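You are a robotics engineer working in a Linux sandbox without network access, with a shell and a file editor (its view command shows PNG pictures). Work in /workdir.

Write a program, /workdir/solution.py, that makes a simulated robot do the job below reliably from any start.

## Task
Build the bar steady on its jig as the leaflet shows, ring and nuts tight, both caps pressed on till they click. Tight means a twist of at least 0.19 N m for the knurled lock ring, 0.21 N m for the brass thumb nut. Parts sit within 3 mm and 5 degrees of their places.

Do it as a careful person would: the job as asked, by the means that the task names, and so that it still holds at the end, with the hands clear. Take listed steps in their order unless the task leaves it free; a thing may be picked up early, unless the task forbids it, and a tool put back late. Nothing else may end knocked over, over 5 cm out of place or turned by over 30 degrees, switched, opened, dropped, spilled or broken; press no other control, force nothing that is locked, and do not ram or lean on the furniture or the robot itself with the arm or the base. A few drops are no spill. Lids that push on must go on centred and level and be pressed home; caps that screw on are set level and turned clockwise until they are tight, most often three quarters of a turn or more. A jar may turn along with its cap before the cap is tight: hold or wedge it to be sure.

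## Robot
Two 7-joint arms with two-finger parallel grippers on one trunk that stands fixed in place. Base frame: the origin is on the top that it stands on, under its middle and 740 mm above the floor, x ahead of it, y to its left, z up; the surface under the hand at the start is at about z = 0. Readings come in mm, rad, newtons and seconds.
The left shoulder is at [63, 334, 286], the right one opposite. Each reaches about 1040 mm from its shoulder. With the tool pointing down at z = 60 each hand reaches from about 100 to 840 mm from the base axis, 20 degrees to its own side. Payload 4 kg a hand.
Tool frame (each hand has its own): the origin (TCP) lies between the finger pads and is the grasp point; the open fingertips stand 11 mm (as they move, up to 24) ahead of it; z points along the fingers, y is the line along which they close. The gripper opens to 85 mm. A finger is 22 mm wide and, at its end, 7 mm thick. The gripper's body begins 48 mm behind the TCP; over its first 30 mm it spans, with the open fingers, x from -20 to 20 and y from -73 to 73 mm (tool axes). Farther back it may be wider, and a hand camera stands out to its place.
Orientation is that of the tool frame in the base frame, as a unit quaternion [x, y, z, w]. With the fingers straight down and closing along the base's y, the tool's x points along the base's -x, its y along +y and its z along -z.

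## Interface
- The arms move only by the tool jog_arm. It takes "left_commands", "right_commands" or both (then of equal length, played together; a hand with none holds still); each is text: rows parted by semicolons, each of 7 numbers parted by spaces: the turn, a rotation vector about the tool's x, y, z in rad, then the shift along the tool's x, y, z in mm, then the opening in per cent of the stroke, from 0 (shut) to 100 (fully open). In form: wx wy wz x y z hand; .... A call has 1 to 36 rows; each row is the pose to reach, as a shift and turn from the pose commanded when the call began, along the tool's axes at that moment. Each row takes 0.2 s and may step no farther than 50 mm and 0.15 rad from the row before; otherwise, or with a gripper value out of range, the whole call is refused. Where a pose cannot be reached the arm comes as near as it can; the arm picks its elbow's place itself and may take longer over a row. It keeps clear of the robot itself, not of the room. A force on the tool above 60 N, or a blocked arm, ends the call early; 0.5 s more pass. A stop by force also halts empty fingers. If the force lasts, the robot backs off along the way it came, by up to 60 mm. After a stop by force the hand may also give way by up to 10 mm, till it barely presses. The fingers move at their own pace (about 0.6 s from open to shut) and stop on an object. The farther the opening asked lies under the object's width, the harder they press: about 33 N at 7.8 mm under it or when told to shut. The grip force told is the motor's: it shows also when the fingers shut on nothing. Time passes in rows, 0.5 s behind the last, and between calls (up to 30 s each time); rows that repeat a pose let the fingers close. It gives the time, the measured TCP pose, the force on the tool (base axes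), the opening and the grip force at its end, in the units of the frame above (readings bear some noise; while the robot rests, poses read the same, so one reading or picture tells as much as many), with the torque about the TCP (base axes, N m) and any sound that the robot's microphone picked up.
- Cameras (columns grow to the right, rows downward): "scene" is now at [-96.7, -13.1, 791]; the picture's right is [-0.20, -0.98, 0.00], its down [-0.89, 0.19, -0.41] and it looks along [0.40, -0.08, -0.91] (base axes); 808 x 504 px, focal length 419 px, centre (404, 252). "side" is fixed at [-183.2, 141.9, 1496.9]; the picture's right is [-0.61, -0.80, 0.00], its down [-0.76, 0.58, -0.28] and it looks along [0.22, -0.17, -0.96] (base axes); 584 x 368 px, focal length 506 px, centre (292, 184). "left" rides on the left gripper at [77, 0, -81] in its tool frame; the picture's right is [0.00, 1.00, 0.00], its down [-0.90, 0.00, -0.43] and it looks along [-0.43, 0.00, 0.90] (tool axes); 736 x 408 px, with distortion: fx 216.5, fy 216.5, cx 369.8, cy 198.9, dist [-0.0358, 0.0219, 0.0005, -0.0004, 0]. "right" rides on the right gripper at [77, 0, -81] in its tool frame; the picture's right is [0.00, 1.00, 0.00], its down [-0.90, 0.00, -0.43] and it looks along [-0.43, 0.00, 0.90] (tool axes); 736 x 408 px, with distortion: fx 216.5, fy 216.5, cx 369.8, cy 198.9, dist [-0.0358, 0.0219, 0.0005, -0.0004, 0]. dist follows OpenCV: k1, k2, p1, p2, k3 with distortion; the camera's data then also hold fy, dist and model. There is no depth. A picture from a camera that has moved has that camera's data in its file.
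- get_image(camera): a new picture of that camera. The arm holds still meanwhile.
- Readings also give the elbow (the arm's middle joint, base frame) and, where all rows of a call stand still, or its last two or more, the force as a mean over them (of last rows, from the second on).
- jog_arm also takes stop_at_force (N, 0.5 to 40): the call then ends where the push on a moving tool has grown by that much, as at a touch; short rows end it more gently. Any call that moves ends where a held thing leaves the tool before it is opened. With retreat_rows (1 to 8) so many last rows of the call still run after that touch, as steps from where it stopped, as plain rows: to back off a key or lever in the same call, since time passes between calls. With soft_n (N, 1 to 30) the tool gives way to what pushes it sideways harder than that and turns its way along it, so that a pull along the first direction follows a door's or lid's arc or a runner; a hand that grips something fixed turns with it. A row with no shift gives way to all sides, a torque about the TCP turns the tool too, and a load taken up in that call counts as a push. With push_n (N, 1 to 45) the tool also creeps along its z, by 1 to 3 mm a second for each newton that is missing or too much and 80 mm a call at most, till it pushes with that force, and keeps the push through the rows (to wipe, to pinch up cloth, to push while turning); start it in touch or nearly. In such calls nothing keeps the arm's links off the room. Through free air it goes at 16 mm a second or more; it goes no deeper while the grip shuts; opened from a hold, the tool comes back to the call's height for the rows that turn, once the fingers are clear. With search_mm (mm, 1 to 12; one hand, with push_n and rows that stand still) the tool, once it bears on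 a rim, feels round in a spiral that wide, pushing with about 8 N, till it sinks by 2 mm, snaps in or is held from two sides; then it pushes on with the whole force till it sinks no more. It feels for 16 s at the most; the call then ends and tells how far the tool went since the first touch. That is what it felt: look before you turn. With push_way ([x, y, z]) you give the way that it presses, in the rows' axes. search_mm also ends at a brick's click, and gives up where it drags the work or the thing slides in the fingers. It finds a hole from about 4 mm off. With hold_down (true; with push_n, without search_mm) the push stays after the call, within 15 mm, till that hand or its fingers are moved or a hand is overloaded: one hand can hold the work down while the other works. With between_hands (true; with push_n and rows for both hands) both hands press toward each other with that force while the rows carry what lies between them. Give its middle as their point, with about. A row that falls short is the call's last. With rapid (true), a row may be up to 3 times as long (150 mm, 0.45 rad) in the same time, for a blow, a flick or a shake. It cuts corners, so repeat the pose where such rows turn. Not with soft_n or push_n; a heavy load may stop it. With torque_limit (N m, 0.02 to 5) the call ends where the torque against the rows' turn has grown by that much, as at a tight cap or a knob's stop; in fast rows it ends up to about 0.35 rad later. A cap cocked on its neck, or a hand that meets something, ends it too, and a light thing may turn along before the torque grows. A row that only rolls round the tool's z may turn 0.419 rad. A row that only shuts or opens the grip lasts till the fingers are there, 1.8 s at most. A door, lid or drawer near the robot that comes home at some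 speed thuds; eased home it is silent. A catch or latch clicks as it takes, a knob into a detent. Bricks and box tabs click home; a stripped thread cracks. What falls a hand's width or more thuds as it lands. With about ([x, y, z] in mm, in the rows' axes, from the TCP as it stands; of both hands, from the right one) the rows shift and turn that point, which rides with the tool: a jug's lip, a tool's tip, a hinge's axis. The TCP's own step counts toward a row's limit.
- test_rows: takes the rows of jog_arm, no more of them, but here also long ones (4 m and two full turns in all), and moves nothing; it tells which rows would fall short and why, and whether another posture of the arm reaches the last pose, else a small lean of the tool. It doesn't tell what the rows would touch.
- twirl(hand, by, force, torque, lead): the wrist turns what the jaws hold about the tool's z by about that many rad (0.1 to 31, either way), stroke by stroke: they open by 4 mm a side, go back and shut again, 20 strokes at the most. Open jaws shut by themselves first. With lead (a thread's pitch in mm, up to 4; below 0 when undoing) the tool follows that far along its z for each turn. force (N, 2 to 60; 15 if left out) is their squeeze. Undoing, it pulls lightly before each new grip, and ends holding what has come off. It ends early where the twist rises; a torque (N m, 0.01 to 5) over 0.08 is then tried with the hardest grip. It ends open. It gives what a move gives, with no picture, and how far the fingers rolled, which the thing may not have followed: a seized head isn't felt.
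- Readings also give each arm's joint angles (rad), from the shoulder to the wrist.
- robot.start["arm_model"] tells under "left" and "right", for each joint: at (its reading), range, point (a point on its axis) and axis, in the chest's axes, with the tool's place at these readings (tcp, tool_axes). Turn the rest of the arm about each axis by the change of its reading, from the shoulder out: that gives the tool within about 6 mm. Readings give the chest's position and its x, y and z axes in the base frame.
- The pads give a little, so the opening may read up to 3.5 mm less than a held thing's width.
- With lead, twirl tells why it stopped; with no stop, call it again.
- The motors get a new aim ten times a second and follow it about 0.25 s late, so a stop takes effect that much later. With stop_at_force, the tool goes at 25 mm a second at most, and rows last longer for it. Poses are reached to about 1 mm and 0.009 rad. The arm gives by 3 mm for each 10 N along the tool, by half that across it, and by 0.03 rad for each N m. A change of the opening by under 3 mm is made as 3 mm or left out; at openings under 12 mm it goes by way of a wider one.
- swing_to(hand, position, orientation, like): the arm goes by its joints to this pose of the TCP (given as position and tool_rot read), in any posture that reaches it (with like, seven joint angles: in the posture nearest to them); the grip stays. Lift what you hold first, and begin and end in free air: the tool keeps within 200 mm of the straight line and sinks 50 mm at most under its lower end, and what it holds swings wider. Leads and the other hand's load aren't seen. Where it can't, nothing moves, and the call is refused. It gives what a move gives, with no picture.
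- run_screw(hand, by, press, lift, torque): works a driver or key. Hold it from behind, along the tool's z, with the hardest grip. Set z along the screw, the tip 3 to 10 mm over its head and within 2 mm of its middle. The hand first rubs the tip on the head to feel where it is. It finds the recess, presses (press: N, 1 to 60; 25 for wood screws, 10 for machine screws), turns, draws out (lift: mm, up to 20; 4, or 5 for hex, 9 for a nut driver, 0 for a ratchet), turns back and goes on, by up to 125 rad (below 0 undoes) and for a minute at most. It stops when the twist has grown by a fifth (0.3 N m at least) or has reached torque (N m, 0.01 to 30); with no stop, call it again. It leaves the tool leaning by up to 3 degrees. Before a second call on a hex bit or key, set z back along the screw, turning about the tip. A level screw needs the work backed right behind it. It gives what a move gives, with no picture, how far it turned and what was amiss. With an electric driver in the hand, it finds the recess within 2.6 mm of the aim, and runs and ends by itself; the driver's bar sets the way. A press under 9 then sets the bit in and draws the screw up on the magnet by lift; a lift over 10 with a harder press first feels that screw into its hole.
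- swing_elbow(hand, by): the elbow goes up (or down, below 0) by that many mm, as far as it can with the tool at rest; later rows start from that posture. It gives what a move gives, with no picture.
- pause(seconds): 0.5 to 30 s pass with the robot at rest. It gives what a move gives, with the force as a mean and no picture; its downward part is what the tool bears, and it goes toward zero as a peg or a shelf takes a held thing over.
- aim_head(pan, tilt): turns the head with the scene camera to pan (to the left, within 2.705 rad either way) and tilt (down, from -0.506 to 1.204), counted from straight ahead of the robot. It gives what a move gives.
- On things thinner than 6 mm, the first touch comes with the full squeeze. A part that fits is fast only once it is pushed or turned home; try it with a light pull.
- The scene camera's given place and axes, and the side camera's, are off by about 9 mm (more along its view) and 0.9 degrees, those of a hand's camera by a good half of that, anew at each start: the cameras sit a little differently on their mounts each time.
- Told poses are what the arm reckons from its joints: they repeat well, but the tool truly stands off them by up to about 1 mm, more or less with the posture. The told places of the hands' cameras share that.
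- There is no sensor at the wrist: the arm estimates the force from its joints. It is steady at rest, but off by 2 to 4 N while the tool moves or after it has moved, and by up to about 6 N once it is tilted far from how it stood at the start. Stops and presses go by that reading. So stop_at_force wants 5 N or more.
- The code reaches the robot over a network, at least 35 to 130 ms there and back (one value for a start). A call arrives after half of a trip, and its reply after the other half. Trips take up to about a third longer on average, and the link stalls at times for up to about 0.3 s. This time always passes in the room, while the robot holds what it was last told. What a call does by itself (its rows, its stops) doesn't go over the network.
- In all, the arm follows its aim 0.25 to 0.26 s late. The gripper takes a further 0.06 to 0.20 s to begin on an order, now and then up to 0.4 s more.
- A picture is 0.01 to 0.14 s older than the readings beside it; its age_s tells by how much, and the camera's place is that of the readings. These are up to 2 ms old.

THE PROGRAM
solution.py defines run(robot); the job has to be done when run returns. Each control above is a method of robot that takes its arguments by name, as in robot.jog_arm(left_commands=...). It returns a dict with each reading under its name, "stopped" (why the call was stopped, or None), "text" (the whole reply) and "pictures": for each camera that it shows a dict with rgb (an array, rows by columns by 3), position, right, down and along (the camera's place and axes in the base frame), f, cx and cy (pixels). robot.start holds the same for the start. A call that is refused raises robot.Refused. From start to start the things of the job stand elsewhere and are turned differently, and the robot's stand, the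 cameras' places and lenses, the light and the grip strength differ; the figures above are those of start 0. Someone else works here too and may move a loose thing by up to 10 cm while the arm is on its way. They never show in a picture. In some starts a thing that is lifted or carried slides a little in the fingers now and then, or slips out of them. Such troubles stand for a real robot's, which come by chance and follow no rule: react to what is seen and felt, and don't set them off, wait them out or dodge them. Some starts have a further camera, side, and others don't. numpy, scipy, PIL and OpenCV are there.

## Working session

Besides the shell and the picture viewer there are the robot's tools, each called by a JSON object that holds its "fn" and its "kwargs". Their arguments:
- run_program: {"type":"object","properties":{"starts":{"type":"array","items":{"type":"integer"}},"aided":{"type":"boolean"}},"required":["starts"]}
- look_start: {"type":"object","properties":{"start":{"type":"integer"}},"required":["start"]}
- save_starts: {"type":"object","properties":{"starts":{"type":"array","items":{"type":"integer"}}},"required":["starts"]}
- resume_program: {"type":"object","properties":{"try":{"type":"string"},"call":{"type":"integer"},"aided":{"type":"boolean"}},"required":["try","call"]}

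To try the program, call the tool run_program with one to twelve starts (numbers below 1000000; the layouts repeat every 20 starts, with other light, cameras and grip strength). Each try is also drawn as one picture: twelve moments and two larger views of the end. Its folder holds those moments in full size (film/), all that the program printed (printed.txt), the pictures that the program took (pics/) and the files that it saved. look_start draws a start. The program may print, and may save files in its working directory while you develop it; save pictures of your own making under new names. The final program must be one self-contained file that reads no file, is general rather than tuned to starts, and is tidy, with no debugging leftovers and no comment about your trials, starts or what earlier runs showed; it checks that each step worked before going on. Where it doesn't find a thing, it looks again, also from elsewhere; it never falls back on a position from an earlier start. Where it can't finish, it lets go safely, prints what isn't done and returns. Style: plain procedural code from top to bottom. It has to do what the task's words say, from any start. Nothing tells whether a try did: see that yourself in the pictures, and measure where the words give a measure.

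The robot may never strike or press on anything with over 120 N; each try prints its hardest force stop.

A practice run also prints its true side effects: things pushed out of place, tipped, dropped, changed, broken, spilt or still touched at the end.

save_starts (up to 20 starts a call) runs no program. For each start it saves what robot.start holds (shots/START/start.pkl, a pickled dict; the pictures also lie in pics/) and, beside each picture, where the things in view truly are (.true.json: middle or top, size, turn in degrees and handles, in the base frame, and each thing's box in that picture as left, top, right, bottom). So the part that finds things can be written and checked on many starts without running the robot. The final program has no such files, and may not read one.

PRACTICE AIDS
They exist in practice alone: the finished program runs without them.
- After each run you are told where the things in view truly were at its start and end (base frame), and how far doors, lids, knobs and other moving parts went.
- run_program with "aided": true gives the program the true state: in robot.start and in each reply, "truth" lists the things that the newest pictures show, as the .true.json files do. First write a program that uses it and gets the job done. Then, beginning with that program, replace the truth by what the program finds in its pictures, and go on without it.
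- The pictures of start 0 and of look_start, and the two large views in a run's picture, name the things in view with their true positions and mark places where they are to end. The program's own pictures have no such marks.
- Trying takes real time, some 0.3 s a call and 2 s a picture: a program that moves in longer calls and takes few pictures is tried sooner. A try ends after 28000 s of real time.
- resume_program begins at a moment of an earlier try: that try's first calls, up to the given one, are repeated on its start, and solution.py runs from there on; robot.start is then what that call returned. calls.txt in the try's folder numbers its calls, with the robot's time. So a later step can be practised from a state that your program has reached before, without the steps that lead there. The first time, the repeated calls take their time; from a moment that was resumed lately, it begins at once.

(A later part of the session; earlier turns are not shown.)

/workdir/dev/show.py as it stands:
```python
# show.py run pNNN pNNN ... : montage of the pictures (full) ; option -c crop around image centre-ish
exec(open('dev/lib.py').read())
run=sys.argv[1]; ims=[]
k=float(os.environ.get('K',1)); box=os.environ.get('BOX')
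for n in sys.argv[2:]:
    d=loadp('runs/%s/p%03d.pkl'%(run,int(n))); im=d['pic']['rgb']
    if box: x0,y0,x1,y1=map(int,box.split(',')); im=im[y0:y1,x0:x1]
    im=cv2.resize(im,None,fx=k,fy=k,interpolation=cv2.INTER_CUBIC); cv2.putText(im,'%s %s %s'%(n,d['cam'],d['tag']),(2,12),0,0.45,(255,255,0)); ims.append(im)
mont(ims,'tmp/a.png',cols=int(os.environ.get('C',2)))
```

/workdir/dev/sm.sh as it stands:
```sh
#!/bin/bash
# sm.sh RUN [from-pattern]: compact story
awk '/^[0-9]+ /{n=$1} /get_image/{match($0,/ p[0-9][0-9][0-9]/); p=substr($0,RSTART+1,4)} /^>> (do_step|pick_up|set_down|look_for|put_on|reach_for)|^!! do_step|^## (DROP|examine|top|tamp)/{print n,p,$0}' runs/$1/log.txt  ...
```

{"fn": "run_program", "kwargs": {"starts": [20,21,22,23,24,25,26,27,30,31,33,38], "aided": true}}

```text
start 20: the program ran to its end; ended at 843 s after 471 calls; force stops 0; side effects: none; picture: runs/037_start20/film.png
truly, at the start (base frame, mm): bronze sleeve middle [120.0, 193.0, 35.0], turned 140.0 degrees; blue steady housing middle [389.0, 260.0, 25.0], turned 105.0 degrees; ball bearing middle [118.0, 29.0, 6.0], turned -149.0 degrees; ball bearing middle [29.0, 85.0, 6.0], turned -5.0 degrees; black spacer ring middle [308.0, 93.0, 6.0], turned 25.0 degrees; short link middle [238.0, -361.0, 19.0], turned 14.0 degrees; short link middle [251.0, -416.0, 19.0], turned 14.0 degrees; short link middle [265.0, -471.0, 19.0], turned 14.0 degrees; knurled lock ring middle [125.0, -147.0, 9.0], turned 95.0 degrees; brass thumb nut middle [308.0, -290.0, 8.0], turned -162.0 degrees; brass thumb nut middle [162.0, -251.0, 8.0], turned -123.0 degrees; brass thumb nut middle [466.0, -473.0, 8.0], turned 2.0 degrees; yellow dust cap middle [524.0, -431.0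, 10.0], turned 34.0 degrees; red grease cap middle [454.0, -34.0, 8.0], turned -36.0 degrees; leaflet middle [589.0, -91.0, 133.0], turned -88.0 degrees; wooden link rest middle [251.0, -416.0, 8.0], turned 14.0 degrees
truly, at the end (base frame, mm): bronze sleeve middle [312.0, -105.0, 47.0], turned 23.0 degrees; blue steady housing middle [325.0, -105.0, 37.0], turned -90.0 degrees; ball bearing middle [312.0, -105.0, 50.0], turned -8.0 degrees; ball bearing middle [312.0, -105.0, 26.0], turned -67.0 degrees; black spacer ring middle [312.0, -105.0, 38.0], turned -25.0 degrees; short link middle [238.0, -361.0, 19.0], turned 14.0 degrees; short link middle [251.0, -416.0, 19.0], turned 14.0 degrees; short link middle [265.0, -471.0, 19.0], turned 14.0 degrees; knurled lock ring middle [312.0, -105.0, 70.0], turned -169.0 degrees; brass thumb nut middle [308.0, -290.0, 8.0], turned -162.0 degrees; brass thumb nut middle [162.0, -251.0, 8.0], turned -123.0 degrees; brass thumb nut middle [466.0, -473.0, 8.0], turned 2.0 degrees; yellow dust cap middle [524.0, -431.0, 10.0], turned 34.0 degrees; red grease cap middle [454.0, -34.0, 8.0], turned -36.0 degrees
seed 20 True
drop sleeve 248
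dropped; trying again
  ok sleeve 186
drop housing 45
dropped; trying again
  ok housing 136
drop bearing 91
dropped; trying again
  ok bearing 126
drop spacer 171
dropped; trying again
  ok spacer 47
the fingers did not close on the middle of the bearing; trying again
drop bearing 46
dropped; trying again
  ok bearing 137
drop lock ring 56
dropped; trying again
  ok lock ring 108
The bar steady is built.
built 6 t 842.7 calls 471

start 21: the program ran to its end; ended at 1099 s after 552 calls; force stops 0; side effects: none; picture: runs/037_start21/film.png
truly, at the start (base frame, mm): bronze sleeve middle [304.0, -269.0, 35.0], turned 126.0 degrees; blue steady housing middle [339.0, 231.0, 25.0], turned -10.0 degrees; ball bearing middle [179.0, 243.0, 6.0], turned 13.0 degrees; ball bearing middle [80.0, -68.0, 6.0], turned -121.0 degrees; black spacer ring middle [232.0, 87.0, 6.0], turned -48.0 degrees; short link middle [321.0, -340.0, 19.0], turned 4.0 degrees; short link middle [326.0, -397.0, 19.0], turned 4.0 degrees; short link middle [330.0, -453.0, 19.0], turned 4.0 degrees; knurled lock ring middle [169.0, -408.0, 9.0], turned 10.0 degrees; brass thumb nut middle [179.0, -601.0, 8.0], turned 59.0 degrees; brass thumb nut middle [98.0, -429.0, 8.0], turned 85.0 degrees; brass thumb nut middle [273.0, -541.0, 8.0], turned 40.0 degrees; yellow dust cap middle [72.0, -203.0, 10.0], turned 179.0 degrees; red grease cap middle [135.0, 77.0, 8.0], turned -97.0 degrees; leaflet middle [532.0, -103.0, 133.0], turned -88.0 degrees; wooden link rest middle [326.0, -397.0, 8.0], turned 4.0 degrees
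truly, at the end (base frame, mm): bronze sleeve middle [262.0, -105.0, 47.0], turned 160.0 degrees; blue steady housing middle [275.0, -105.0, 37.0], turned -90.0 degrees; ball bearing middle [180.0, 243.0, 6.0], turned 14.0 degrees; ball bearing middle [80.0, -68.0, 6.0], turned -121.0 degrees; black spacer ring middle [232.0, 87.0, 6.0], turned -48.0 degrees; short link middle [300.0, -301.0, 4.0], turned -4.0 degrees; short link middle [192.0, -64.0, 26.0], turned 30.0 degrees; short link middle [332.0, -65.0, 26.0], turned 89.0 degrees; knurled lock ring middle [169.0, -408.0, 9.0], turned 10.0 degrees; brass thumb nut middle [227.0, -44.0, 43.0], turned 7.0 degrees; brass thumb nut middle [98.0, -429.0, 8.0], turned 85.0 degrees; brass thumb nut middle [332.0, -105.0, 43.0], turned 43.0 degrees; yellow dust cap middle [262.0, -105.0, 84.0], turned -58.0 degrees; red grease cap middle [212.0, -105.0, 38.0], turned 125.0 degrees
seed 21 True
  ok sleeve 36
  ok housing 40
drop link 331
dropped; trying again
  ok link 135
drop link 232
dropped; trying again
the fingers did not close on the middle of the link; trying again
  ok link 105
drop nut 22
dropped; trying again
  ok nut 154
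drop nut 184
dropped; trying again
  ok nut 59
drop red cap 104
dropped; trying again
the red cap had to be drawn out of a nook; trying again
  ok red cap 260
drop yellow cap 69
dropped; trying again
the yellow cap had to be drawn out of a nook; trying again
  ok yellow cap 208
The bar steady is built.
built 8 t 1099.0 calls 552

start 22: the program ran to its end; ended at 968 s after 487 calls; force stops 0; side effects: none; picture: runs/037_start22/film.png
truly, at the start (base frame, mm): bronze sleeve middle [239.0, 100.0, 35.0], turned -1.0 degrees; blue steady housing middle [476.0, 214.0, 25.0], turned -163.0 degrees; ball bearing middle [397.0, 60.0, 6.0], turned 144.0 degrees; ball bearing middle [272.0, 368.0, 6.0], turned 152.0 degrees; black spacer ring middle [151.0, 192.0, 6.0], turned -30.0 degrees; short link middle [338.0, -297.0, 19.0], turned -1.0 degrees; short link middle [337.0, -354.0, 19.0], turned -1.0 degrees; short link middle [335.0, -411.0, 19.0], turned -1.0 degrees; knurled lock ring middle [95.0, -72.0, 9.0], turned 179.0 degrees; brass thumb nut middle [395.0, -583.0, 8.0], turned 83.0 degrees; brass thumb nut middle [428.0, -271.0, 8.0], turned 127.0 degrees; brass thumb nut middle [95.0, -509.0, 8.0], turned 161.0 degrees; yellow dust cap middle [212.0, -398.0, 10.0], turned -17.0 degrees; red grease cap middle [138.0, 10.0, 8.0], turned -175.0 degrees; leaflet middle [577.0, -168.0, 133.0], turned -90.0 degrees; wooden link rest middle [337.0, -354.0, 8.0], turned -1.0 degrees
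truly, at the end (base frame, mm): bronze sleeve middle [312.0, -105.0, 47.0], turned -23.0 degrees; blue steady housing middle [325.0, -105.0, 37.0], turned -90.0 degrees; ball bearing middle [312.0, -105.0, 50.0], turned -131.0 degrees; black spacer ring middle [312.0, -105.0, 38.0], turned -90.0 degrees; short link middle [338.0, -297.0, 19.0], turned -1.0 degrees; short link middle [337.0, -354.0, 19.0], turned -1.0 degrees; short link middle [335.0, -411.0, 19.0], turned -1.0 degrees; knurled lock ring middle [312.0, -105.0, 70.0], turned 39.0 degrees; brass thumb nut middle [395.0, -583.0, 8.0], turned 83.0 degrees; brass thumb nut middle [428.0, -271.0, 8.0], turned 127.0 degrees; brass thumb nut middle [95.0, -509.0, 8.0], turned 161.0 degrees; yellow dust cap middle [212.0, -398.0, 10.0], turned -17.0 degrees; red grease cap middle [167.0, 13.0, 8.0], turned -172.0 degrees
seed 22 True
the left arm was stopped on its way: stopped (left hand): the held thing left the tool; the commanded pose is now the measured one; trying again
  ok sleeve 86
drop housing 186
dropped; trying again
  ok housing 147
the right arm was stopped on its way: stopped (right hand): the held thing left the tool; the commanded pose is now the measured one; trying again
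drop bearing 99
dropped; trying again
  ok bearing 102
the right arm was stopped on its way: stopped (right hand): the held thing left the tool; the commanded pose is now the measured one; trying again
  ok spacer 123
drop bearing 72
dropped; trying again
the bearing slipped out of the fingers; trying again
  ok bearing 111
drop lock ring 5
dropped; trying again
the fingers did not close on the middle of the lock ring; trying again
  ok lock ring 298
The bar steady is built.
built 6 t 967.7 calls 487

start 23: the program ran to its end; ended at 1021 s after 534 calls; force stops 0; side effects: none; picture: runs/037_start23/film.png
truly, at the start (base frame, mm): bronze sleeve middle [456.0, -173.0, 35.0], turned 154.0 degrees; blue steady housing middle [396.0, 239.0, 25.0], turned -102.0 degrees; ball bearing middle [285.0, 71.0, 6.0], turned -47.0 degrees; ball bearing middle [195.0, 166.0, 6.0], turned -16.0 degrees; black spacer ring middle [187.0, 366.0, 6.0], turned 76.0 degrees; short link middle [331.0, -310.0, 19.0], turned 0.0 degrees; short link middle [331.0, -367.0, 19.0], turned 0.0 degrees; short link middle [330.0, -424.0, 19.0], turned 0.0 degrees; knurled lock ring middle [110.0, -159.0, 9.0], turned -102.0 degrees; brass thumb nut middle [436.0, -232.0, 8.0], turned -9.0 degrees; brass thumb nut middle [128.0, -541.0, 8.0], turned -143.0 degrees; brass thumb nut middle [435.0, -562.0, 8.0], turned -89.0 degrees; yellow dust cap middle [148.0, -243.0, 10.0], turned 0.0 degrees; red grease cap middle [314.0, -261.0, 8.0], turned 76.0 degrees; leaflet middle [603.0, -170.0, 133.0], turned -90.0 degrees; wooden link rest middle [331.0, -367.0, 8.0], turned 0.0 degrees
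truly, at the end (base frame, mm): bronze sleeve middle [312.0, -105.0, 47.0], turned 141.0 degrees; blue steady housing middle [325.0, -105.0, 37.0], turned -90.0 degrees; ball bearing middle [285.0, 71.0, 6.0], turned -47.0 degrees; ball bearing middle [195.0, 166.0, 6.0], turned -16.0 degrees; black spacer ring middle [187.0, 366.0, 6.0], turned 76.0 degrees; short link middle [383.0, -64.0, 26.0], turned -90.0 degrees; short link middle [242.0, -65.0, 26.0], turned 30.0 degrees; short link middle [284.0, -254.0, 4.0], turned 6.0 degrees; knurled lock ring middle [110.0, -159.0, 9.0], turned -102.0 degrees; brass thumb nut middle [277.0, -45.0, 43.0], turned -20.0 degrees; brass thumb nut middle [128.0, -541.0, 8.0], turned -143.0 degrees; brass thumb nut middle [382.0, -105.0, 43.0], turned -118.0 degrees; yellow dust cap middle [312.0, -105.0, 84.0], turned 164.0 degrees; red grease cap middle [262.0, -105.0, 38.0], turned -121.0 degrees
seed 23 True
  ok sleeve 41
  ok housing 44
drop link 58
dropped; trying again
the fingers did not close on the middle of the link; trying again
  ok link 144
drop link 158
dropped; trying again
  ok link 60
drop nut 272
dropped; trying again
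  ok nut 82
drop nut 213
dropped; trying again
  ok nut 186
the fingers did not close on the middle of the red cap; trying again
drop red cap 22
dropped; trying again
  ok red cap 214
drop yellow cap 85
dropped; trying again
  ok yellow cap 149
The bar steady is built.
built 8 t 1021.2 calls 534

start 24: the program ran to its end; ended at 845 s after 467 calls; force stops 0; side effects: none; picture: runs/037_start24/film.png
truly, at the start (base frame, mm): bronze sleeve middle [190.0, 191.0, 35.0], turned 139.0 degrees; blue steady housing middle [324.0, 160.0, 25.0], turned -111.0 degrees; ball bearing middle [117.0, 35.0, 6.0], turned 141.0 degrees; ball bearing middle [27.0, 223.0, 6.0], turned 97.0 degrees; black spacer ring middle [108.0, 219.0, 6.0], turned 120.0 degrees; short link middle [317.0, -379.0, 19.0], turned 11.0 degrees; short link middle [328.0, -435.0, 19.0], turned 11.0 degrees; short link middle [339.0, -491.0, 19.0], turned 11.0 degrees; knurled lock ring middle [196.0, -380.0, 9.0], turned -157.0 degrees; brass thumb nut middle [41.0, -222.0, 8.0], turned -30.0 degrees; brass thumb nut middle [87.0, -424.0, 8.0], turned 10.0 degrees; brass thumb nut middle [389.0, -303.0, 8.0], turned 114.0 degrees; yellow dust cap middle [194.0, -599.0, 10.0], turned -104.0 degrees; red grease cap middle [240.0, 34.0, 8.0], turned 8.0 degrees; leaflet middle [557.0, -139.0, 133.0], turned -90.0 degrees; wooden link rest middle [328.0, -435.0, 8.0], turned 11.0 degrees
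truly, at the end (base frame, mm): bronze sleeve middle [262.0, -155.0, 47.0], turned 74.0 degrees; blue steady housing middle [275.0, -155.0, 37.0], turned -90.0 degrees; ball bearing middle [262.0, -155.0, 50.0], turned 134.0 degrees; ball bearing middle [262.0, -155.0, 26.0], turned 11.0 degrees; black spacer ring middle [262.0, -155.0, 38.0], turned 81.0 degrees; short link middle [317.0, -379.0, 19.0], turned 11.0 degrees; short link middle [328.0, -435.0, 19.0], turned 11.0 degrees; short link middle [339.0, -491.0, 19.0], turned 11.0 degrees; knurled lock ring middle [262.0, -155.0, 70.0], turned 126.0 degrees; brass thumb nut middle [41.0, -222.0, 8.0], turned -30.0 degrees; brass thumb nut middle [87.0, -424.0, 8.0], turned 10.0 degrees; brass thumb nut middle [389.0, -303.0, 8.0], turned 114.0 degrees; yellow dust cap middle [194.0, -599.0, 10.0], turned -104.0 degrees; red grease cap middle [240.0, 34.0, 8.0], turned 8.0 degrees
seed 24 True
drop sleeve 320
dropped; trying again
  ok sleeve 71
drop housing 217
dropped; trying again
the housing slipped out of the fingers; trying again
  ok housing 153
drop bearing 267
dropped; trying again
  ok bearing 110
the spacer slipped out of the fingers; trying again
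drop spacer 20
dropped; trying again
  ok spacer 148
the left arm was stopped on its way: stopped (left hand): the held thing left the tool; the commanded pose is now the measured one; trying again
drop bearing 52
dropped; trying again
the left arm was stopped on its way: stopped (left hand): the held thing left the tool; the commanded pose is now the measured one; trying again
  ok bearing 143
the fingers did not close on the middle of the lock ring; trying again
drop lock ring 287
dropped; trying again
  ok lock ring 120
The bar steady is built.
built 6 t 845.3 calls 467

start 25: the program ran to its end; ended at 1717 s after 778 calls; force stops 0; side effects: none; picture: runs/037_start25/film.png
truly, at the start (base frame, mm): bronze sleeve middle [433.0, -192.0, 35.0], turned 130.0 degrees; blue steady housing middle [500.0, 137.0, 25.0], turned -33.0 degrees; ball bearing middle [122.0, -168.0, 6.0], turned 127.0 degrees; ball bearing middle [301.0, 4.0, 6.0], turned 110.0 degrees; black spacer ring middle [83.0, 144.0, 6.0], turned 140.0 degrees; short link middle [328.0, -428.0, 19.0], turned -19.0 degrees; short link middle [309.0, -482.0, 19.0], turned -19.0 degrees; short link middle [290.0, -536.0, 19.0], turned -19.0 degrees; knurled lock ring middle [171.0, -494.0, 9.0], turned -59.0 degrees; brass thumb nut middle [150.0, -316.0, 8.0], turned -148.0 degrees; brass thumb nut middle [217.0, -664.0, 8.0], turned 68.0 degrees; brass thumb nut middle [164.0, -394.0, 8.0], turned -46.0 degrees; yellow dust cap middle [422.0, -578.0, 10.0], turned -173.0 degrees; red grease cap middle [416.0, -426.0, 8.0], turned -148.0 degrees; leaflet middle [583.0, -261.0, 133.0], turned -86.0 degrees; wooden link rest middle [309.0, -482.0, 8.0], turned -19.0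 degrees
truly, at the end (base frame, mm): bronze sleeve middle [312.0, -205.0, 47.0], turned 121.0 degrees; blue steady housing middle [325.0, -205.0, 37.0], turned -90.0 degrees; ball bearing middle [122.0, -168.0, 6.0], turned 127.0 degrees; ball bearing middle [301.0, 4.0, 6.0], turned 110.0 degrees; black spacer ring middle [83.0, 144.0, 6.0], turned 140.0 degrees; short link middle [382.0, -164.0, 26.0], turned -90.0 degrees; short link middle [242.0, -164.0, 26.0], turned 31.0 degrees; short link middle [290.0, -536.0, 19.0], turned -19.0 degrees; knurled lock ring middle [171.0, -494.0, 9.0], turned -59.0 degrees; brass thumb nut middle [133.0, -233.0, 8.0], turned -161.0 degrees; brass thumb nut middle [277.0, -144.0, 43.0], turned 70.0 degrees; brass thumb nut middle [382.0, -205.0, 43.0], turned -137.0 degrees; yellow dust cap middle [312.0, -205.0, 84.0], turned 109.0 degrees; red grease cap middle [262.0, -204.0, 38.0], turned -95.0 degrees
seed 25 True
  ok sleeve 38
  ok housing 28
drop link 42
dropped; trying again
  ok link 146
drop link 151
dropped; trying again
  ok link 98
drop nut 157
dropped; trying again
  ok nut 236
the nut had to be drawn out of a nook; trying again
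the nut had to be drawn out of a nook; trying again
the nut had to be drawn out of a nook; trying again
the nut had to be drawn out of a nook; trying again
drop nut 545
dropped; trying again
  ok nut 628
drop red cap 153
dropped; trying again
  ok red cap 243
drop yellow cap 178
dropped; trying again
  ok yellow cap 198
The bar steady is built.
built 8 t 1717.4 calls 778

start 26: the program ran to its end; ended at 1084 s after 552 calls; force stops 0; side effects: none; picture: runs/037_start26/film.png
truly, at the start (base frame, mm): bronze sleeve middle [423.0, 79.0, 35.0], turned -40.0 degrees; blue steady housing middle [445.0, 233.0, 25.0], turned 103.0 degrees; ball bearing middle [118.0, -45.0, 6.0], turned -109.0 degrees; ball bearing middle [105.0, 116.0, 6.0], turned 112.0 degrees; black spacer ring middle [311.0, 340.0, 6.0], turned -5.0 degrees; short link middle [308.0, -289.0, 19.0], turned 14.0 degrees; short link middle [322.0, -344.0, 19.0], turned 14.0 degrees; short link middle [336.0, -399.0, 19.0], turned 14.0 degrees; knurled lock ring middle [438.0, -515.0, 9.0], turned -56.0 degrees; brass thumb nut middle [158.0, -130.0, 8.0], turned 41.0 degrees; brass thumb nut middle [439.0, -311.0, 8.0], turned 99.0 degrees; yellow dust cap middle [456.0, -410.0, 10.0], turned 164.0 degrees; red grease cap middle [220.0, 184.0, 8.0], turned -78.0 degrees; leaflet middle [600.0, -94.0, 133.0], turned -86.0 degrees; wooden link rest middle [322.0, -344.0, 8.0], turned 14.0 degrees; rusty tack plate middle [450.0, -980.0, 225.0], turned 0.0 degrees
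truly, at the end (base frame, mm): bronze sleeve middle [305.0, -19.0, 26.0], turned -151.0 degrees; blue steady housing middle [325.0, -105.0, 37.0], turned -90.0 degrees; ball bearing middle [312.0, -106.0, 50.0], turned 24.0 degrees; ball bearing middle [312.0, -105.0, 26.0], turned 62.0 degrees; black spacer ring middle [312.0, -105.0, 38.0], turned -57.0 degrees; short link middle [308.0, -289.0, 19.0], turned 14.0 degrees; short link middle [321.0, -345.0, 19.0], turned 19.0 degrees; short link middle [336.0, -400.0, 19.0], turned 12.0 degrees; knurled lock ring middle [312.0, -105.0, 70.0], turned -126.0 degrees; brass thumb nut middle [157.0, -129.0, 8.0], turned 41.0 degrees; brass thumb nut middle [106.0, -403.0, 8.0], turned 173.0 degrees; brass thumb nut middle [439.0, -311.0, 8.0], turned 99.0 degrees; yellow dust cap middle [456.0, -410.0, 10.0], turned 164.0 degrees; red grease cap middle [220.0, 184.0, 8.0], turned -78.0 degrees
seed 26 True
drop sleeve 95
dropped; trying again
  ok sleeve 148
the left arm was stopped on its way: stopped (left hand): the held thing left the tool; the commanded pose is now the measured one; trying again
  ok housing 83
drop bearing 178
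dropped; trying again
the bearing slipped out of the fingers; trying again
the bearing sticks in the housing's mouth; trying again
  FAILED bearing the sleeve has come off its place
drop spacer 175
dropped; trying again
  ok spacer 85
there is no room to take the bearing from this side; trying again
drop bearing 53
dropped; trying again
  ok bearing 138
drop lock ring 221
dropped; trying again
the fingers did not close on the middle of the lock ring; trying again
  ok lock ring 226
The bar steady is built.
built 4 t 1084.0 calls 552

start 27: the program ran to its end; ended at 1104 s after 557 calls; force stops 0; side effects: none; picture: runs/037_start27/film.png
truly, at the start (base frame, mm): bronze sleeve middle [98.0, -243.0, 35.0], turned 74.0 degrees; blue steady housing middle [374.0, 225.0, 25.0], turned -147.0 degrees; ball bearing middle [101.0, -129.0, 6.0], turned 72.0 degrees; ball bearing middle [144.0, 128.0, 6.0], turned 4.0 degrees; black spacer ring middle [168.0, 369.0, 6.0], turned -10.0 degrees; short link middle [388.0, -317.0, 19.0], turned -15.0 degrees; short link middle [374.0, -372.0, 19.0], turned -15.0 degrees; short link middle [359.0, -428.0, 19.0], turned -15.0 degrees; knurled lock ring middle [197.0, -553.0, 9.0], turned -178.0 degrees; brass thumb nut middle [234.0, -332.0, 8.0], turned 111.0 degrees; brass thumb nut middle [262.0, -275.0, 8.0], turned 95.0 degrees; brass thumb nut middle [178.0, -350.0, 8.0], turned -82.0 degrees; yellow dust cap middle [354.0, -499.0, 10.0], turned -48.0 degrees; red grease cap middle [249.0, 62.0, 8.0], turned -86.0 degrees; wooden link rest middle [374.0, -372.0, 8.0], turned -15.0 degrees; leaflet middle [615.0, -31.0, 133.0], turned -92.0 degrees
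truly, at the end (base frame, mm): bronze sleeve middle [312.0, -105.0, 47.0], turned 18.0 degrees; blue steady housing middle [325.0, -105.0, 37.0], turned -90.0 degrees; ball bearing middle [101.0, -129.0, 6.0], turned 72.0 degrees; ball bearing middle [144.0, 128.0, 6.0], turned 4.0 degrees; black spacer ring middle [168.0, 369.0, 6.0], turned -10.0 degrees; short link middle [388.0, -318.0, 19.0], turned -15.0 degrees; short link middle [242.0, -64.0, 26.0], turned 30.0 degrees; short link middle [382.0, -65.0, 26.0], turned 91.0 degrees; knurled lock ring middle [197.0, -553.0, 9.0], turned -178.0 degrees; brass thumb nut middle [382.0, -105.0, 43.0], turned 56.0 degrees; brass thumb nut middle [6.0, -565.0, 14.0], turned -156.0 degrees; brass thumb nut middle [277.0, -45.0, 43.0], turned 55.0 degrees; yellow dust cap middle [312.0, -105.0, 84.0], turned -68.0 degrees; red grease cap middle [262.0, -105.0, 38.0], turned -158.0 degrees
seed 27 True
  ok sleeve 79
  ok housing 43
drop link 1
dropped; trying again
  ok link 110
drop link 291
dropped; trying again
  ok link 104
drop nut 134
dropped; trying again
  ok nut 148
REFUSED swing_to it found no way there; nothing moved
REFUSED swing_to it found no way there; nothing moved
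REFUSED swing_to it found no way there; nothing moved
REFUSED swing_to it found no way there; nothing moved
the left arm does not take the way; trying again
drop nut 252
dropped; trying again
REFUSED swing_to it found no way there; nothing moved
REFUSED swing_to it found no way there; nothing moved
  ok nut 259
drop red cap 151
dropped; trying again
  ok red cap 57
drop yellow cap 382
dropped; trying again
the fingers did not close on the middle of the yellow cap; trying again
  ok yellow cap 202
The bar steady is built.
built 8 t 1103.9 calls 551

start 30: the program ran to its end; ended at 815 s after 440 calls; force stops 0; side effects: none; picture: runs/037_start30/film.png
truly, at the start (base frame, mm): bronze sleeve middle [206.0, 313.0, 35.0], turned 37.0 degrees; blue steady housing middle [394.0, 217.0, 25.0], turned 92.0 degrees; ball bearing middle [230.0, 90.0, 6.0], turned -50.0 degrees; ball bearing middle [284.0, 427.0, 6.0], turned 78.0 degrees; black spacer ring middle [128.0, 172.0, 6.0], turned -78.0 degrees; short link middle [335.0, -334.0, 19.0], turned -10.0 degrees; short link middle [325.0, -391.0, 19.0], turned -10.0 degrees; short link middle [315.0, -447.0, 19.0], turned -10.0 degrees; knurled lock ring middle [189.0, -288.0, 9.0], turned 125.0 degrees; brass thumb nut middle [89.0, -145.0, 8.0], turned -34.0 degrees; brass thumb nut middle [303.0, -545.0, 8.0], turned -102.0 degrees; brass thumb nut middle [370.0, -273.0, 8.0], turned 76.0 degrees; yellow dust cap middle [475.0, -356.0, 10.0], turned -126.0 degrees; red grease cap middle [458.0, -196.0, 8.0], turned -103.0 degrees; leaflet middle [588.0, -28.0, 133.0], turned -89.0 degrees; wooden link rest middle [325.0, -391.0, 8.0], turned -10.0 degrees
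truly, at the end (base frame, mm): bronze sleeve middle [312.0, -105.0, 47.0], turned -28.0 degrees; blue steady housing middle [325.0, -105.0, 37.0], turned -90.0 degrees; ball bearing middle [312.0, -105.0, 26.0], turned -68.0 degrees; ball bearing middle [312.0, -105.0, 50.0], turned -95.0 degrees; black spacer ring middle [312.0, -105.0, 38.0], turned -129.0 degrees; short link middle [335.0, -334.0, 19.0], turned -10.0 degrees; short link middle [325.0, -391.0, 19.0], turned -10.0 degrees; short link middle [315.0, -447.0, 19.0], turned -10.0 degrees; knurled lock ring middle [312.0, -105.0, 70.0], turned -84.0 degrees; brass thumb nut middle [89.0, -145.0, 8.0], turned -34.0 degrees; brass thumb nut middle [303.0, -545.0, 8.0], turned -102.0 degrees; brass thumb nut middle [370.0, -273.0, 8.0], turned 76.0 degrees; yellow dust cap middle [475.0, -356.0, 10.0], turned -126.0 degrees; red grease cap middle [458.0, -196.0, 8.0], turned -103.0 degrees
seed 30 True
the sleeve slipped out of the fingers; trying again
drop sleeve 303
dropped; trying again
  ok sleeve 110
drop housing 23
dropped; trying again
  ok housing 149
drop bearing 149
dropped; trying again
  ok bearing 64
drop spacer 149
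dropped; trying again
  ok spacer 86
drop bearing 15
dropped; trying again
  ok bearing 180
drop lock ring 40
dropped; trying again
  ok lock ring 115
The bar steady is built.
built 6 t 815.0 calls 440

start 31: the program ran to its end; ended at 1067 s after 543 calls; force stops 0; side effects: none; picture: runs/037_start31/film.png
truly, at the start (base frame, mm): bronze sleeve middle [101.0, -146.0, 35.0], turned -139.0 degrees; blue steady housing middle [331.0, 230.0, 25.0], turned -6.0 degrees; ball bearing middle [117.0, -75.0, 6.0], turned 154.0 degrees; ball bearing middle [117.0, 101.0, 6.0], turned -64.0 degrees; black spacer ring middle [278.0, -10.0, 6.0], turned 103.0 degrees; short link middle [258.0, -381.0, 19.0], turned -9.0 degrees; short link middle [249.0, -437.0, 19.0], turned -9.0 degrees; short link middle [240.0, -494.0, 19.0], turned -9.0 degrees; knurled lock ring middle [123.0, -419.0, 9.0], turned 104.0 degrees; brass thumb nut middle [428.0, -373.0, 8.0], turned -149.0 degrees; brass thumb nut middle [345.0, -537.0, 8.0], turned -43.0 degrees; brass thumb nut middle [256.0, -597.0, 8.0], turned -157.0 degrees; yellow dust cap middle [304.0, -727.0, 10.0], turned 99.0 degrees; red grease cap middle [439.0, -227.0, 8.0], turned -21.0 degrees; wooden link rest middle [249.0, -437.0, 8.0], turned -9.0 degrees; leaflet middle [599.0, -296.0, 133.0], turned -83.0 degrees
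truly, at the end (base frame, mm): bronze sleeve middle [312.0, -205.0, 47.0], turned -116.0 degrees; blue steady housing middle [325.0, -205.0, 37.0], turned -90.0 degrees; ball bearing middle [117.0, -75.0, 6.0], turned 154.0 degrees; ball bearing middle [117.0, 101.0, 6.0], turned -64.0 degrees; black spacer ring middle [278.0, -10.0, 6.0], turned 103.0 degrees; short link middle [382.0, -164.0, 26.0], turned 90.0 degrees; short link middle [242.0, -165.0, 26.0], turned 30.0 degrees; short link middle [240.0, -494.0, 19.0], turned -9.0 degrees; knurled lock ring middle [123.0, -419.0, 9.0], turned 104.0 degrees; brass thumb nut middle [277.0, -145.0, 43.0], turned 56.0 degrees; brass thumb nut middle [382.0, -204.0, 43.0], turned -131.0 degrees; brass thumb nut middle [155.0, -587.0, 8.0], turned -50.0 degrees; yellow dust cap middle [312.0, -205.0, 84.0], turned 9.0 degrees; red grease cap middle [262.0, -205.0, 38.0], turned -79.0 degrees
seed 31 True
  ok sleeve 39
  ok housing 29
drop link 110
dropped; trying again
  ok link 103
the fingers did not close on the middle of the link; trying again
drop link 220
dropped; trying again
  ok link 122
drop nut 384
dropped; trying again
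  ok nut 163
drop nut 460
dropped; trying again
  ok nut 101
drop red cap 78
dropped; trying again
  ok red cap 229
drop yellow cap 70
dropped; trying again
REFUSED swing_to it found no way there; nothing moved
REFUSED swing_to it found no way there; nothing moved
REFUSED swing_to it found no way there; nothing moved
  ok yellow cap 180
The bar steady is built.
built 8 t 1067.0 calls 540

start 33: the program ran to its end; ended at 1806 s after 764 calls; force stops 0; side effects: steady nut on the floor; steady dust cap on the floor; picture: runs/037_start33/film.png
truly, at the start (base frame, mm): bronze sleeve middle [379.0, 504.0, 35.0], turned 100.0 degrees; blue steady housing middle [482.0, 290.0, 25.0], turned -34.0 degrees; ball bearing middle [316.0, 416.0, 6.0], turned 145.0 degrees; ball bearing middle [217.0, 323.0, 6.0], turned -42.0 degrees; black spacer ring middle [627.0, 517.0, 6.0], turned 110.0 degrees; short link middle [114.0, -65.0, 19.0], turned -48.0 degrees; short link middle [72.0, -104.0, 19.0], turned -48.0 degrees; short link middle [29.0, -142.0, 19.0], turned -48.0 degrees; knurled lock ring middle [-98.0, 152.0, 9.0], turned -168.0 degrees; brass thumb nut middle [191.0, -3.0, 8.0], turned -46.0 degrees; brass thumb nut middle [267.0, -133.0, 8.0], turned 81.0 degrees; brass thumb nut middle [10.0, 135.0, 8.0], turned 147.0 degrees; yellow dust cap middle [63.0, 192.0, 10.0], turned 112.0 degrees; red grease cap middle [114.0, 236.0, 8.0], turned 165.0 degrees; leaflet middle [551.0, -26.0, 133.0], turned -134.0 degrees; wooden link rest middle [72.0, -104.0, 8.0], turned -48.0 degrees
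truly, at the end (base frame, mm): bronze sleeve middle [287.0, 129.0, 47.0], turned 38.0 degrees; blue steady housing middle [297.0, 120.0, 37.0], turned -135.0 degrees; ball bearing middle [316.0, 416.0, 6.0], turned 145.0 degrees; ball bearing middle [217.0, 323.0, 6.0], turned -42.0 degrees; black spacer ring middle [627.0, 517.0, 6.0], turned 110.0 degrees; short link middle [112.0, -71.0, 19.0], turned -49.0 degrees; short link middle [267.0, 208.0, 26.0], turned -15.0 degrees; short link middle [366.0, 108.0, 26.0], turned 45.0 degrees; knurled lock ring middle [-98.0, 152.0, 9.0], turned -168.0 degrees; brass thumb nut middle [306.0, 197.0, 43.0], turned -12.0 degrees; brass thumb nut middle [338.0, 80.0, 43.0], turned 60.0 degrees; brass thumb nut middle [-152.0, -297.0, -732.0], turned -107.0 degrees; yellow dust cap middle [-748.0, -217.0, -726.0], turned -12.0 degrees; red grease cap middle [253.0, 165.0, 38.0], turned 141.0 degrees
seed 33 True
  ok sleeve 34
the left arm was stopped on its way: stopped (left hand): the held thing left the tool; the commanded pose is now the measured one; trying again
  ok housing 72
drop link 264
dropped; trying again
  ok link 130
the right arm was stopped on its way: stopped (right hand): the held thing left the tool; the commanded pose is now the measured one; trying again
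the right arm was stopped on its way: stopped (right hand): the held thing left the tool; the commanded pose is now the measured one; trying again
the link had to be drawn out of a nook; trying again
the link had to be drawn out of a nook; trying again
the link slipped out of the fingers; trying again
  ok link 244
drop nut 115
dropped; trying again
  ok nut 84
drop nut 143
dropped; trying again
REFUSED swing_to it found no way there; nothing moved
  ok nut 418
drop red cap 139
dropped; trying again
  ok red cap 83
the right arm was stopped on its way: stopped (right hand): the held thing left the tool; the commanded pose is now the measured one; trying again
the yellow cap had to be drawn out of a nook; trying again
the yellow cap had to be drawn out of a nook; trying again
neither hand can take the yellow cap where it lies; trying again
neither hand can take the yellow cap where it lies; trying again
  FAILED yellow cap neither hand can take the yellow cap where it lies
The bar steady is built.
built 8 t 1806.4 calls 763

start 38: the program ran to its end; ended at 888 s after 474 calls; force stops 0; side effects: none; picture: runs/037_start38/film.png
truly, at the start (base frame, mm): bronze sleeve middle [-4.0, 585.0, 35.0], turned 27.0 degrees; blue steady housing middle [129.0, 489.0, 25.0], turned 108.0 degrees; ball bearing middle [333.0, 246.0, 6.0], turned 59.0 degrees; ball bearing middle [207.0, 345.0, 6.0], turned 82.0 degrees; black spacer ring middle [139.0, 686.0, 6.0], turned -98.0 degrees; short link middle [248.0, -2.0, 19.0], turned -34.0 degrees; short link middle [216.0, -49.0, 19.0], turned -34.0 degrees; short link middle [184.0, -97.0, 19.0], turned -34.0 degrees; knurled lock ring middle [-16.0, 91.0, 9.0], turned -97.0 degrees; brass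 thumb nut middle [148.0, -219.0, 8.0], turned 156.0 degrees; brass thumb nut middle [-25.0, -164.0, 8.0], turned -24.0 degrees; brass thumb nut middle [339.0, -138.0, 8.0], turned -153.0 degrees; yellow dust cap middle [83.0, -84.0, 10.0], turned -53.0 degrees; red grease cap middle [277.0, 542.0, 8.0], turned 56.0 degrees; leaflet middle [490.0, 113.0, 133.0], turned -87.0 degrees; wooden link rest middle [216.0, -49.0, 8.0], turned -34.0 degrees
truly, at the end (base frame, mm): bronze sleeve middle [212.0, 195.0, 47.0], turned -48.0 degrees; blue steady housing middle [225.0, 195.0, 37.0], turned -90.0 degrees; ball bearing middle [212.0, 195.0, 26.0], turned 53.0 degrees; ball bearing middle [212.0, 195.0, 50.0], turned 106.0 degrees; black spacer ring middle [212.0, 195.0, 38.0], turned -51.0 degrees; short link middle [247.0, -3.0, 19.0], turned -35.0 degrees; short link middle [216.0, -49.0, 19.0], turned -34.0 degrees; short link middle [184.0, -97.0, 19.0], turned -34.0 degrees; knurled lock ring middle [212.0, 195.0, 70.0], turned -112.0 degrees; brass thumb nut middle [148.0, -219.0, 8.0], turned 156.0 degrees; brass thumb nut middle [-25.0, -164.0, 8.0], turned -24.0 degrees; brass thumb nut middle [339.0, -138.0, 8.0], turned -153.0 degrees; yellow dust cap middle [83.0, -84.0, 10.0], turned -53.0 degrees; red grease cap middle [277.0, 542.0, 8.0], turned 56.0 degrees; rusty tack plate middle [350.0, -680.0, 225.0], turned 0.0 degrees
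truly, parts that move: top tool cabinet drawer slides from 0 (shut) to 375 (open) mm: 0 at the start, 0 to 0 on the way, 0 at the end; second tool cabinet drawer slides from 0 (shut) to 375 (open) mm: 0 at the start, 0 to 0 on the way, 0 at the end
seed 38 True
drop sleeve 265
dropped; trying again
  ok sleeve 123
drop housing 371
dropped; trying again
  ok housing 219
drop bearing 116
dropped; trying again
  ok bearing 92
the fingers did not close on the middle of the spacer; trying again
drop spacer 118
dropped; trying again
  ok spacer 212
drop bearing 163
dropped; trying again
  ok bearing 82
drop lock ring 137
dropped; trying again
  ok lock ring 62
The bar steady is built.
built 6 t 887.6 calls 474
```

```bash
cd /workdir; dev/sm.sh 037_start26 'do_step bearing' | head -30; cat dev/lg.sh; cat dev/t_truth.py; cat dev/t_zoom.py
```

```text
151 p041 >> do_step bearing 
151 p041 >> pick_up bearing right h89 t0 c0.0 s
169 p043 ## DROP bearing at=[-121.03 131.1 120.75] far=178.4
169 p043 !! do_step: dropped
169 p043 >> do_step bearing 
172 p044 >> pick_up bearing left h279 t0 c0.0 s
186 p046 >> put_on bearing left h286 t0 c2.9 s
191 p047 !! do_step: the bearing slipped out of the fingers
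193 p047 >> do_step bearing 
202 p051 ## examine bearing near=[237.76 -101.74 20. ] pose=[279.84 -120.89 28.44 -27.67] lean=53.16 merit=0.3
212 p055 ## examine bearing near=[342.1 -107.49 20. ] pose=[321.44 -101.85 40.06 179.22] lean=31.33 merit=0.37
225 p059 ## examine bearing near=[336.7 -313.27 8. ] pose=[335.56 -327.22 20.5 104.9 ] lean=86.41 merit=0.21
231 p062 ## examine bearing near=[294.1 -326.51 8. ] pose=[321.05 -307.76 19.56 5.7 ] lean=72.19 merit=0.1
242 p066 ## examine bearing near=[331.8 -367.15 8. ] pose=[343.01 -383.74 20.54 104.79] lean=89.89 merit=0.23
246 p067 >> reach_for bearing left h286 t0 c2.8 s
255 p067 ## tamp bearing miss=25.58
257 p067 >> reach_for bearing left h286 t0 c2.8 s
261 p067 !! do_step: the bearing sticks in the housing's mouth
262 p067 >> set_down 
267 p067 >> do_step bearing 
267 p067 >> pick_up bearing left h660 t0 c0.0 s
277 p069 >> put_on bearing left h271 t0 c2.8 s
289 p070 ## tamp bearing miss=0.18
298 p074 !! do_step: the sleeve has come off its place
298 p074 >> do_step spacer 
298 p074 >> pick_up spacer right h70 t15 c1.5 s
313 p075 >> set_down 
319 p075 >> pick_up spacer right h42 t0 c0.3 s
332 p077 ## DROP spacer at=[93.96 147.51 129.1 ] far=175.4
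332 p077 !! do_step: dropped
#!/bin/bash
# lg.sh run from to : compact log lines by call number
awk -v a=$2 -v b=$3 '/^[0-9]+ /{n=$1} n>=a && n<=b' runs/$1/log.txt | sed "s/ j\[[^]]*\]//; s/{'hand': '[a-z]*'}//; s/jog_arm {}/jog/; s/, /,/g; s/dj .*dp [0-9.]*//; s/ \[[0-9.]*\]$//; s/the force on the tool changed.*//" | cut -c1-${4:-200}
exec(open('dev/lib.py').read())
# history of true poses (only changes)
last={}
for f in sorted(glob.glob('runs/'+sys.argv[1]+'/p*.pkl')):
    d=pickle.load(open(f,'rb'))
    for t in d['truth'] or []:
        if len(sys.argv)>2 and sys.argv[2] not in t['name']: continue
        k=(t['name'],tuple(t['centre']),t['tilt'])
        if k not in last: print(f[-8:-4],d['call'],d['tag'],t['name'],t['centre'],'tilt',t['tilt'],'yaw',t['yaw'],t['foot_top_z'])
        last[k]=1
# t_zoom.py RUN name n n n : crops round the true place of a thing
exec(open('dev/lib.py').read())
ims=[]
for a in sys.argv[2:]:
    if ':' in a: run,a=a.split(':')
    d=loadp('runs/%s/p%03d.pkl'%(run,int(a))); v=restore(d)
    ts=[t for t in d['truth'] if sys.argv[1] in t['name']]
    if not ts: continue
    t=min(ts,key=lambda t:np.linalg.norm(np.array(t['centre'])-v.place))
    c=project(v,np.array(t['centre'],float)); R=int(os.environ.get('R',36))
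    im=crop(d['pic']['rgb'],c,R,int(240/(2*R))+1); cv2.putText(im,'%s %s t%s y%s'%(run[-2:],a,t['tilt'],t['yaw']),(2,12),0,0.45,(255,255,255)); ims.append(im)
mont(ims,'tmp/a.png',cols=int(os.environ.get('C',6)))
```

```bash
cd /workdir; dev/lg.sh 037_start26 184 300 210 | grep -v swing_to | cut -c1-200 | head -90; python3 dev/t_truth.py 037_start26 | grep "sleeve\|bearing" | sed -n 1,40p; python3 dev/show.py 037_start26 47 48 52 53 67 70
```

```text
184 jog l t389.7 [176.5,42.3,27.0] F[-1.7,0.5,2.6] M[0.11,-0.14,-0.1] w46.6 g36
185 get_image {'camera': 'left'} p046 pick_up  bearing 
## grip bearing shift=0.3
186 jog l t390.8 [176.0,42.7,82.0] F[0.3,0.3,-1.2] M[0.08,0.15,-0.11] w46.6 g36
>> put_on bearing  left h286 t0 c2.9 s
189 jog l t395.0 [312.1,-104.5,126.4] F[0.3,0.2,1.4] M[0.1,0.19,-0.04] w46.6 g37
>> measure left 
190 get_image {'camera': 'left'} p047 measure left
## measure bearing slide=-0.09 share=0.78 aside=[ 0.47 -0.18  0.  ] fitted=0.8 jig=[ 0.02 -0.3   0.21  0.02]
191 jog l t395.8 [312.4,-104.8,113.7] F[0.3,1.6,1.2] M[-0.1,-0.07,-0.15] w41.1 g9
!! put_on: the bearing slipped out of the fingers
!! do_step: the bearing slipped out of the fingers
192 jog l t397.0 [312.6,-105.3,113.7] F[0.9,1.6,0.4] M[-0.11,0.3,-0.23] w85.1 g0
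193 jog l t397.9 [312.5,-105.0,174.5] F[-1.7,0.9,0.3] M[-0.04,-0.1,-0.25] w85.1 g0
>> do_step bearing 
>> has_got_on bearing  left h286 t0 c2.8 s
>> look_round bearing  
195 get_image {'camera': 'left'} p048 look_round bearing 
>> examine bearing  
197 get_image {'camera': 'left'} p049 examine bearing 
199 get_image {'camera': 'left'} p050 examine bearing 
202 get_image {'camera': 'left'} p051 examine bearing 
## examine bearing near=[ 237.76 -101.74   20.  ] pose=[ 279.84 -120.89   28.44  -27.67] lean=53.16 merit=0.3
204 get_image {'camera': 'left'} p052 look_round bearing 
>> examine bearing  
207 get_image {'camera': 'left'} p053 examine bearing 
209 get_image {'camera': 'left'} p054 examine bearing 
212 get_image {'camera': 'left'} p055 examine bearing 
## examine bearing near=[ 342.1  -107.49   20.  ] pose=[ 321.44 -101.85   40.06  179.22] lean=31.33 merit=0.37
>> look_from_above bearing   
217 aim_head {'pan': -1.0,'tilt': 1.15} r t462.0 [-33.0,-677.6,399.6] F[2.4,1.7,-1.3] M[-0.21,0.38,0.08] w84.7 g0
218 get_image {'camera': 'scene'} p056 look_from_above bearing  
>> examine bearing  
221 get_image {'camera': 'right'} p057 examine bearing 
223 get_image {'camera': 'right'} p058 examine bearing 
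225 get_image {'camera': 'right'} p059 examine bearing 
## examine bearing near=[ 336.7  -313.27    8.  ] pose=[ 335.56 -327.22   20.5   104.9 ] lean=86.41 merit=0.21
>> examine bearing  
227 get_image {'camera': 'right'} p060 examine bearing 
229 get_image {'camera': 'right'} p061 examine bearing 
231 get_image {'camera': 'right'} p062 examine bearing 
## examine bearing near=[ 294.1  -326.51    8.  ] pose=[ 321.05 -307.76   19.56    5.7 ] lean=72.19 merit=0.1
234 aim_head {'pan': 1.0,'tilt': 1.15} r t511.1 [-33.5,-677.7,399.8] F[2.6,2.2,-0.2] M[-0.15,0.55,0.16] w84.7 g0
235 get_image {'camera': 'scene'} p063 look_from_above bearing  
>> examine bearing  
238 get_image {'camera': 'right'} p064 examine bearing 
240 get_image {'camera': 'right'} p065 examine bearing 
242 get_image {'camera': 'right'} p066 examine bearing 
## examine bearing near=[ 331.8  -367.15    8.  ] pose=[ 343.01 -383.74   20.54  104.79] lean=89.89 merit=0.23
245 aim_head {'pan': 0.0,'tilt': 1.15} r t544.2 [-32.8,-677.6,399.5] F[0.6,0.3,0.2] M[0.09,0.15,0.03] w84.7 g0
246 get_image {'camera': 'scene'} p067 look_from_above bearing  
>> reach_for bearing   left h286 t0 c2.8 s
250 jog l t555.6 [312.9,-105.0,173.6] F[-0.4,1.8,1.4] M[-0.17,0.01,-0.16] w59.2 g0
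251 jog_arm {'stop_at_force': 7} l t559.8 [312.8,-106.1,83.8] F[-1.7,1.1,3.3] M[-0.17,-0.15,-0.08] w59.2 g0
252 jog l t560.9 [312.7,-106.1,83.8] F[-1.6,1.0,2.5] M[-0.14,-0.39,-0.16] w70.3 g0
253 jog l t561.7 [312.8,-105.3,108.1] F[-0.5,1.8,0.0] M[-0.25,-0.02,-0.17] w70.3 g0
254 jog l t563.2 [313.7,-105.7,109.2] F[1.3,2.7,2.4] M[-0.16,-0.06,-0.16] w36.6 g1
255 jog_arm {'stop_at_force': 7} l t564.3 [317.1,-105.2,110.6] F[5.7,2.4,5.5] M[-0.27,0.3,-0.28] w28.5 g7 {'stopped': "stopped in row 3 (left hand): 
## tamp bearing miss=25.58
256 jog l t565.0 [310.1,-106.0,133.2] F[0.2,0.4,1.2] M[-0.05,0.14,-0.2] w35.5 g0 {'stopped': 'stopped in row 1 (left hand): the held thing left the tool; the commanded pose is now the measured one','s
257 jog l t566.0 [313.0,-105.5,173.5] F[-1.4,0.9,-0.4] M[-0.01,-0.14,-0.32] w35.5 g0
>> reach_for bearing   left h286 t0 c2.8 s
259 jog l t567.8 [313.1,-105.6,173.5] F[-1.3,1.0,-0.6] M[-0.02,-0.11,-0.35] w58.8 g0
260 jog_arm {'stop_at_force': 7} l t572.0 [312.9,-104.9,83.5] F[0.6,0.9,2.2] M[-0.12,0.2,-0.12] w58.8 g0
261 jog l t573.6 [312.4,-105.3,84.0] F[-0.9,0.9,2.0] M[-0.16,0.02,-0.17] w47.7 g36
!! do_step: the bearing sticks in the housing's mouth
262 jog l t574.8 [312.6,-104.1,173.4] F[-1.0,2.3,-0.4] M[-0.34,-0.04,-0.2] w47.7 g37
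>> set_down  
264 jog l t578.0 [339.8,115.2,51.7] F[0.5,0.4,-0.2] M[0.03,0.22,-0.03] w47.7 g36
265 jog_arm {'stop_at_force': 7} l t579.8 [339.1,114.8,22.1] F[-0.3,0.5,1.9] M[-0.16,-0.03,-0.14] w47.7 g37
266 jog l t580.7 [339.2,114.8,22.2] F[-0.4,0.5,2.4] M[-0.12,-0.01,-0.15] w69.9 g0
267 jog l t581.9 [340.6,114.7,117.6] F[-0.5,1.9,0.6] M[-0.29,0.15,-0.3] w69.9 g0
>> do_step bearing 
>> pick_up  bearing  left h660 t0 c0.0 s
>> come_close  bearing left h660 t0 c0.0 s
269 get_image {'camera': 'left'} p068 come_close  bearing
270 jog l t584.1 [339.4,114.7,117.0] F[-1.2,2.0,0.5] M[-0.26,-0.01,-0.13] w69.9 g0
271 test_rows {} every row is in reach
272 jog l t584.9 [339.6,114.6,100.7] F[-1.7,1.4,3.0] M[-0.08,-0.02,-0.21] w69.9 g0
273 jog_arm {'stop_at_force': 7} l t588.2 [340.1,114.9,32.7] F[-1.1,-0.1,2.1] M[0.13,0.04,-0.17] w69.9 g0
274 jog_arm {'stop_at_force': 7} l t589.2 [339.3,114.7,26.7] F[-0.6,0.3,2.5] M[-0.05,0.02,-0.17] w69.9 g0
275 jog l t590.8 [339.1,114.8,26.6] F[-0.5,0.4,2.7] M[-0.05,0.03,-0.18] w46.6 g37
276 get_image {'camera': 'left'} p069 pick_up  bearing 
## grip bearing shift=0.08
277 jog l t591.8 [339.8,115.0,81.8] F[0.8,1.4,0.1] M[-0.1,0.11,-0.13] w46.6 g36
>> put_on bearing  left h271 t0 c2.8 s
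280 jog l t595.7 [311.7,-104.7,126.2] F[0.5,-0.1,0.2] M[0.08,0.18,0.02] w46.6 g37
>> measure left 
281 get_image {'camera': 'left'} p070 measure left
## measure bearing slide=0.22 share=0.74 aside=[ 0.59 -0.11 -0.  ] fitted=0.77 jig=[-0.13 -0.27  0.04  0.01]
p000 0 start bronze sleeve [423.0, 79.0, 35.0] tilt 0 yaw -40.0 [0.0, 70.0]
p000 0 start ball bearing [118.0, -45.0, 6.0] tilt 0 yaw -109.0 [0.0, 12.0]
p000 0 start ball bearing [105.0, 116.0, 6.0] tilt 0 yaw 112.0 [0.0, 12.0]
p020 47 pick_up  sleeve  bronze sleeve [424.0, 79.0, 35.0] tilt 0 yaw -40.0 [0.0, 70.0]
p021 54 look_round sleeve  bronze sleeve [185.0, 50.0, 14.0] tilt 93 yaw 8.0 [-5.0, 34.0]
p025 82 examine sleeve  bronze sleeve [319.0, 109.0, 35.0] tilt 0 yaw 34.0 [0.0, 70.0]
p030 99 measure right bronze sleeve [312.0, -105.0, 86.0] tilt 1 yaw 6.0 [51.0, 121.0]
p031 105 check sleeve right bronze sleeve [312.0, -105.0, 47.0] tilt 0 yaw 7.0 [12.0, 82.0]
p044 172 look_round bearing  ball bearing [176.0, 43.0, 6.0] tilt 0 yaw 68.0 [0.0, 12.0]
p047 190 measure left ball bearing [312.0, -104.0, 105.0] tilt 0 yaw 75.0 [99.0, 112.0]
p048 195 look_round bearing  ball bearing [311.0, -105.0, 83.0] tilt 10 yaw 74.0 [72.0, 94.0]
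p068 269 come_close  bearing bronze sleeve [305.0, -19.0, 26.0] tilt 93 yaw -151.0 [2.0, 51.0]
p068 269 come_close  bearing ball bearing [338.0, 115.0, 6.0] tilt 0 yaw 90.0 [0.0, 12.0]
p069 276 pick_up  bearing  ball bearing [339.0, 115.0, 6.0] tilt 0 yaw 90.0 [0.0, 12.0]
p070 281 measure left ball bearing [311.0, -104.0, 105.0] tilt 0 yaw 61.0 [99.0, 111.0]
p071 291 check bearing left ball bearing [312.0, -105.0, 26.0] tilt 0 yaw 63.0 [20.0, 32.0]
p085 381 come_close  bearing ball bearing [52.0, -150.0, 6.0] tilt 0 yaw -51.0 [0.0, 12.0]
p087 395 look_round bearing  ball bearing [193.0, -140.0, 18.0] tilt 18 yaw -22.0 [3.0, 33.0]
p087 395 look_round bearing  brass thumb nut [157.0, -130.0, 8.0] tilt 0 yaw 41.0 [0.0, 16.0]
p091 424 come_close  bearing ball bearing [315.0, 114.0, 6.0] tilt 0 yaw 38.0 [0.0, 12.0]
p091 424 come_close  bearing brass thumb nut [157.0, -129.0, 8.0] tilt 0 yaw 41.0 [0.0, 16.0]
p092 431 pick_up  bearing  ball bearing [315.0, 113.0, 6.0] tilt 0 yaw 38.0 [0.0, 12.0]
p093 435 measure right ball bearing [312.0, -105.0, 105.0] tilt 0 yaw 24.0 [99.0, 111.0]
p094 445 check bearing right ball bearing [312.0, -105.0, 50.0] tilt 0 yaw 25.0 [44.0, 56.0]
```

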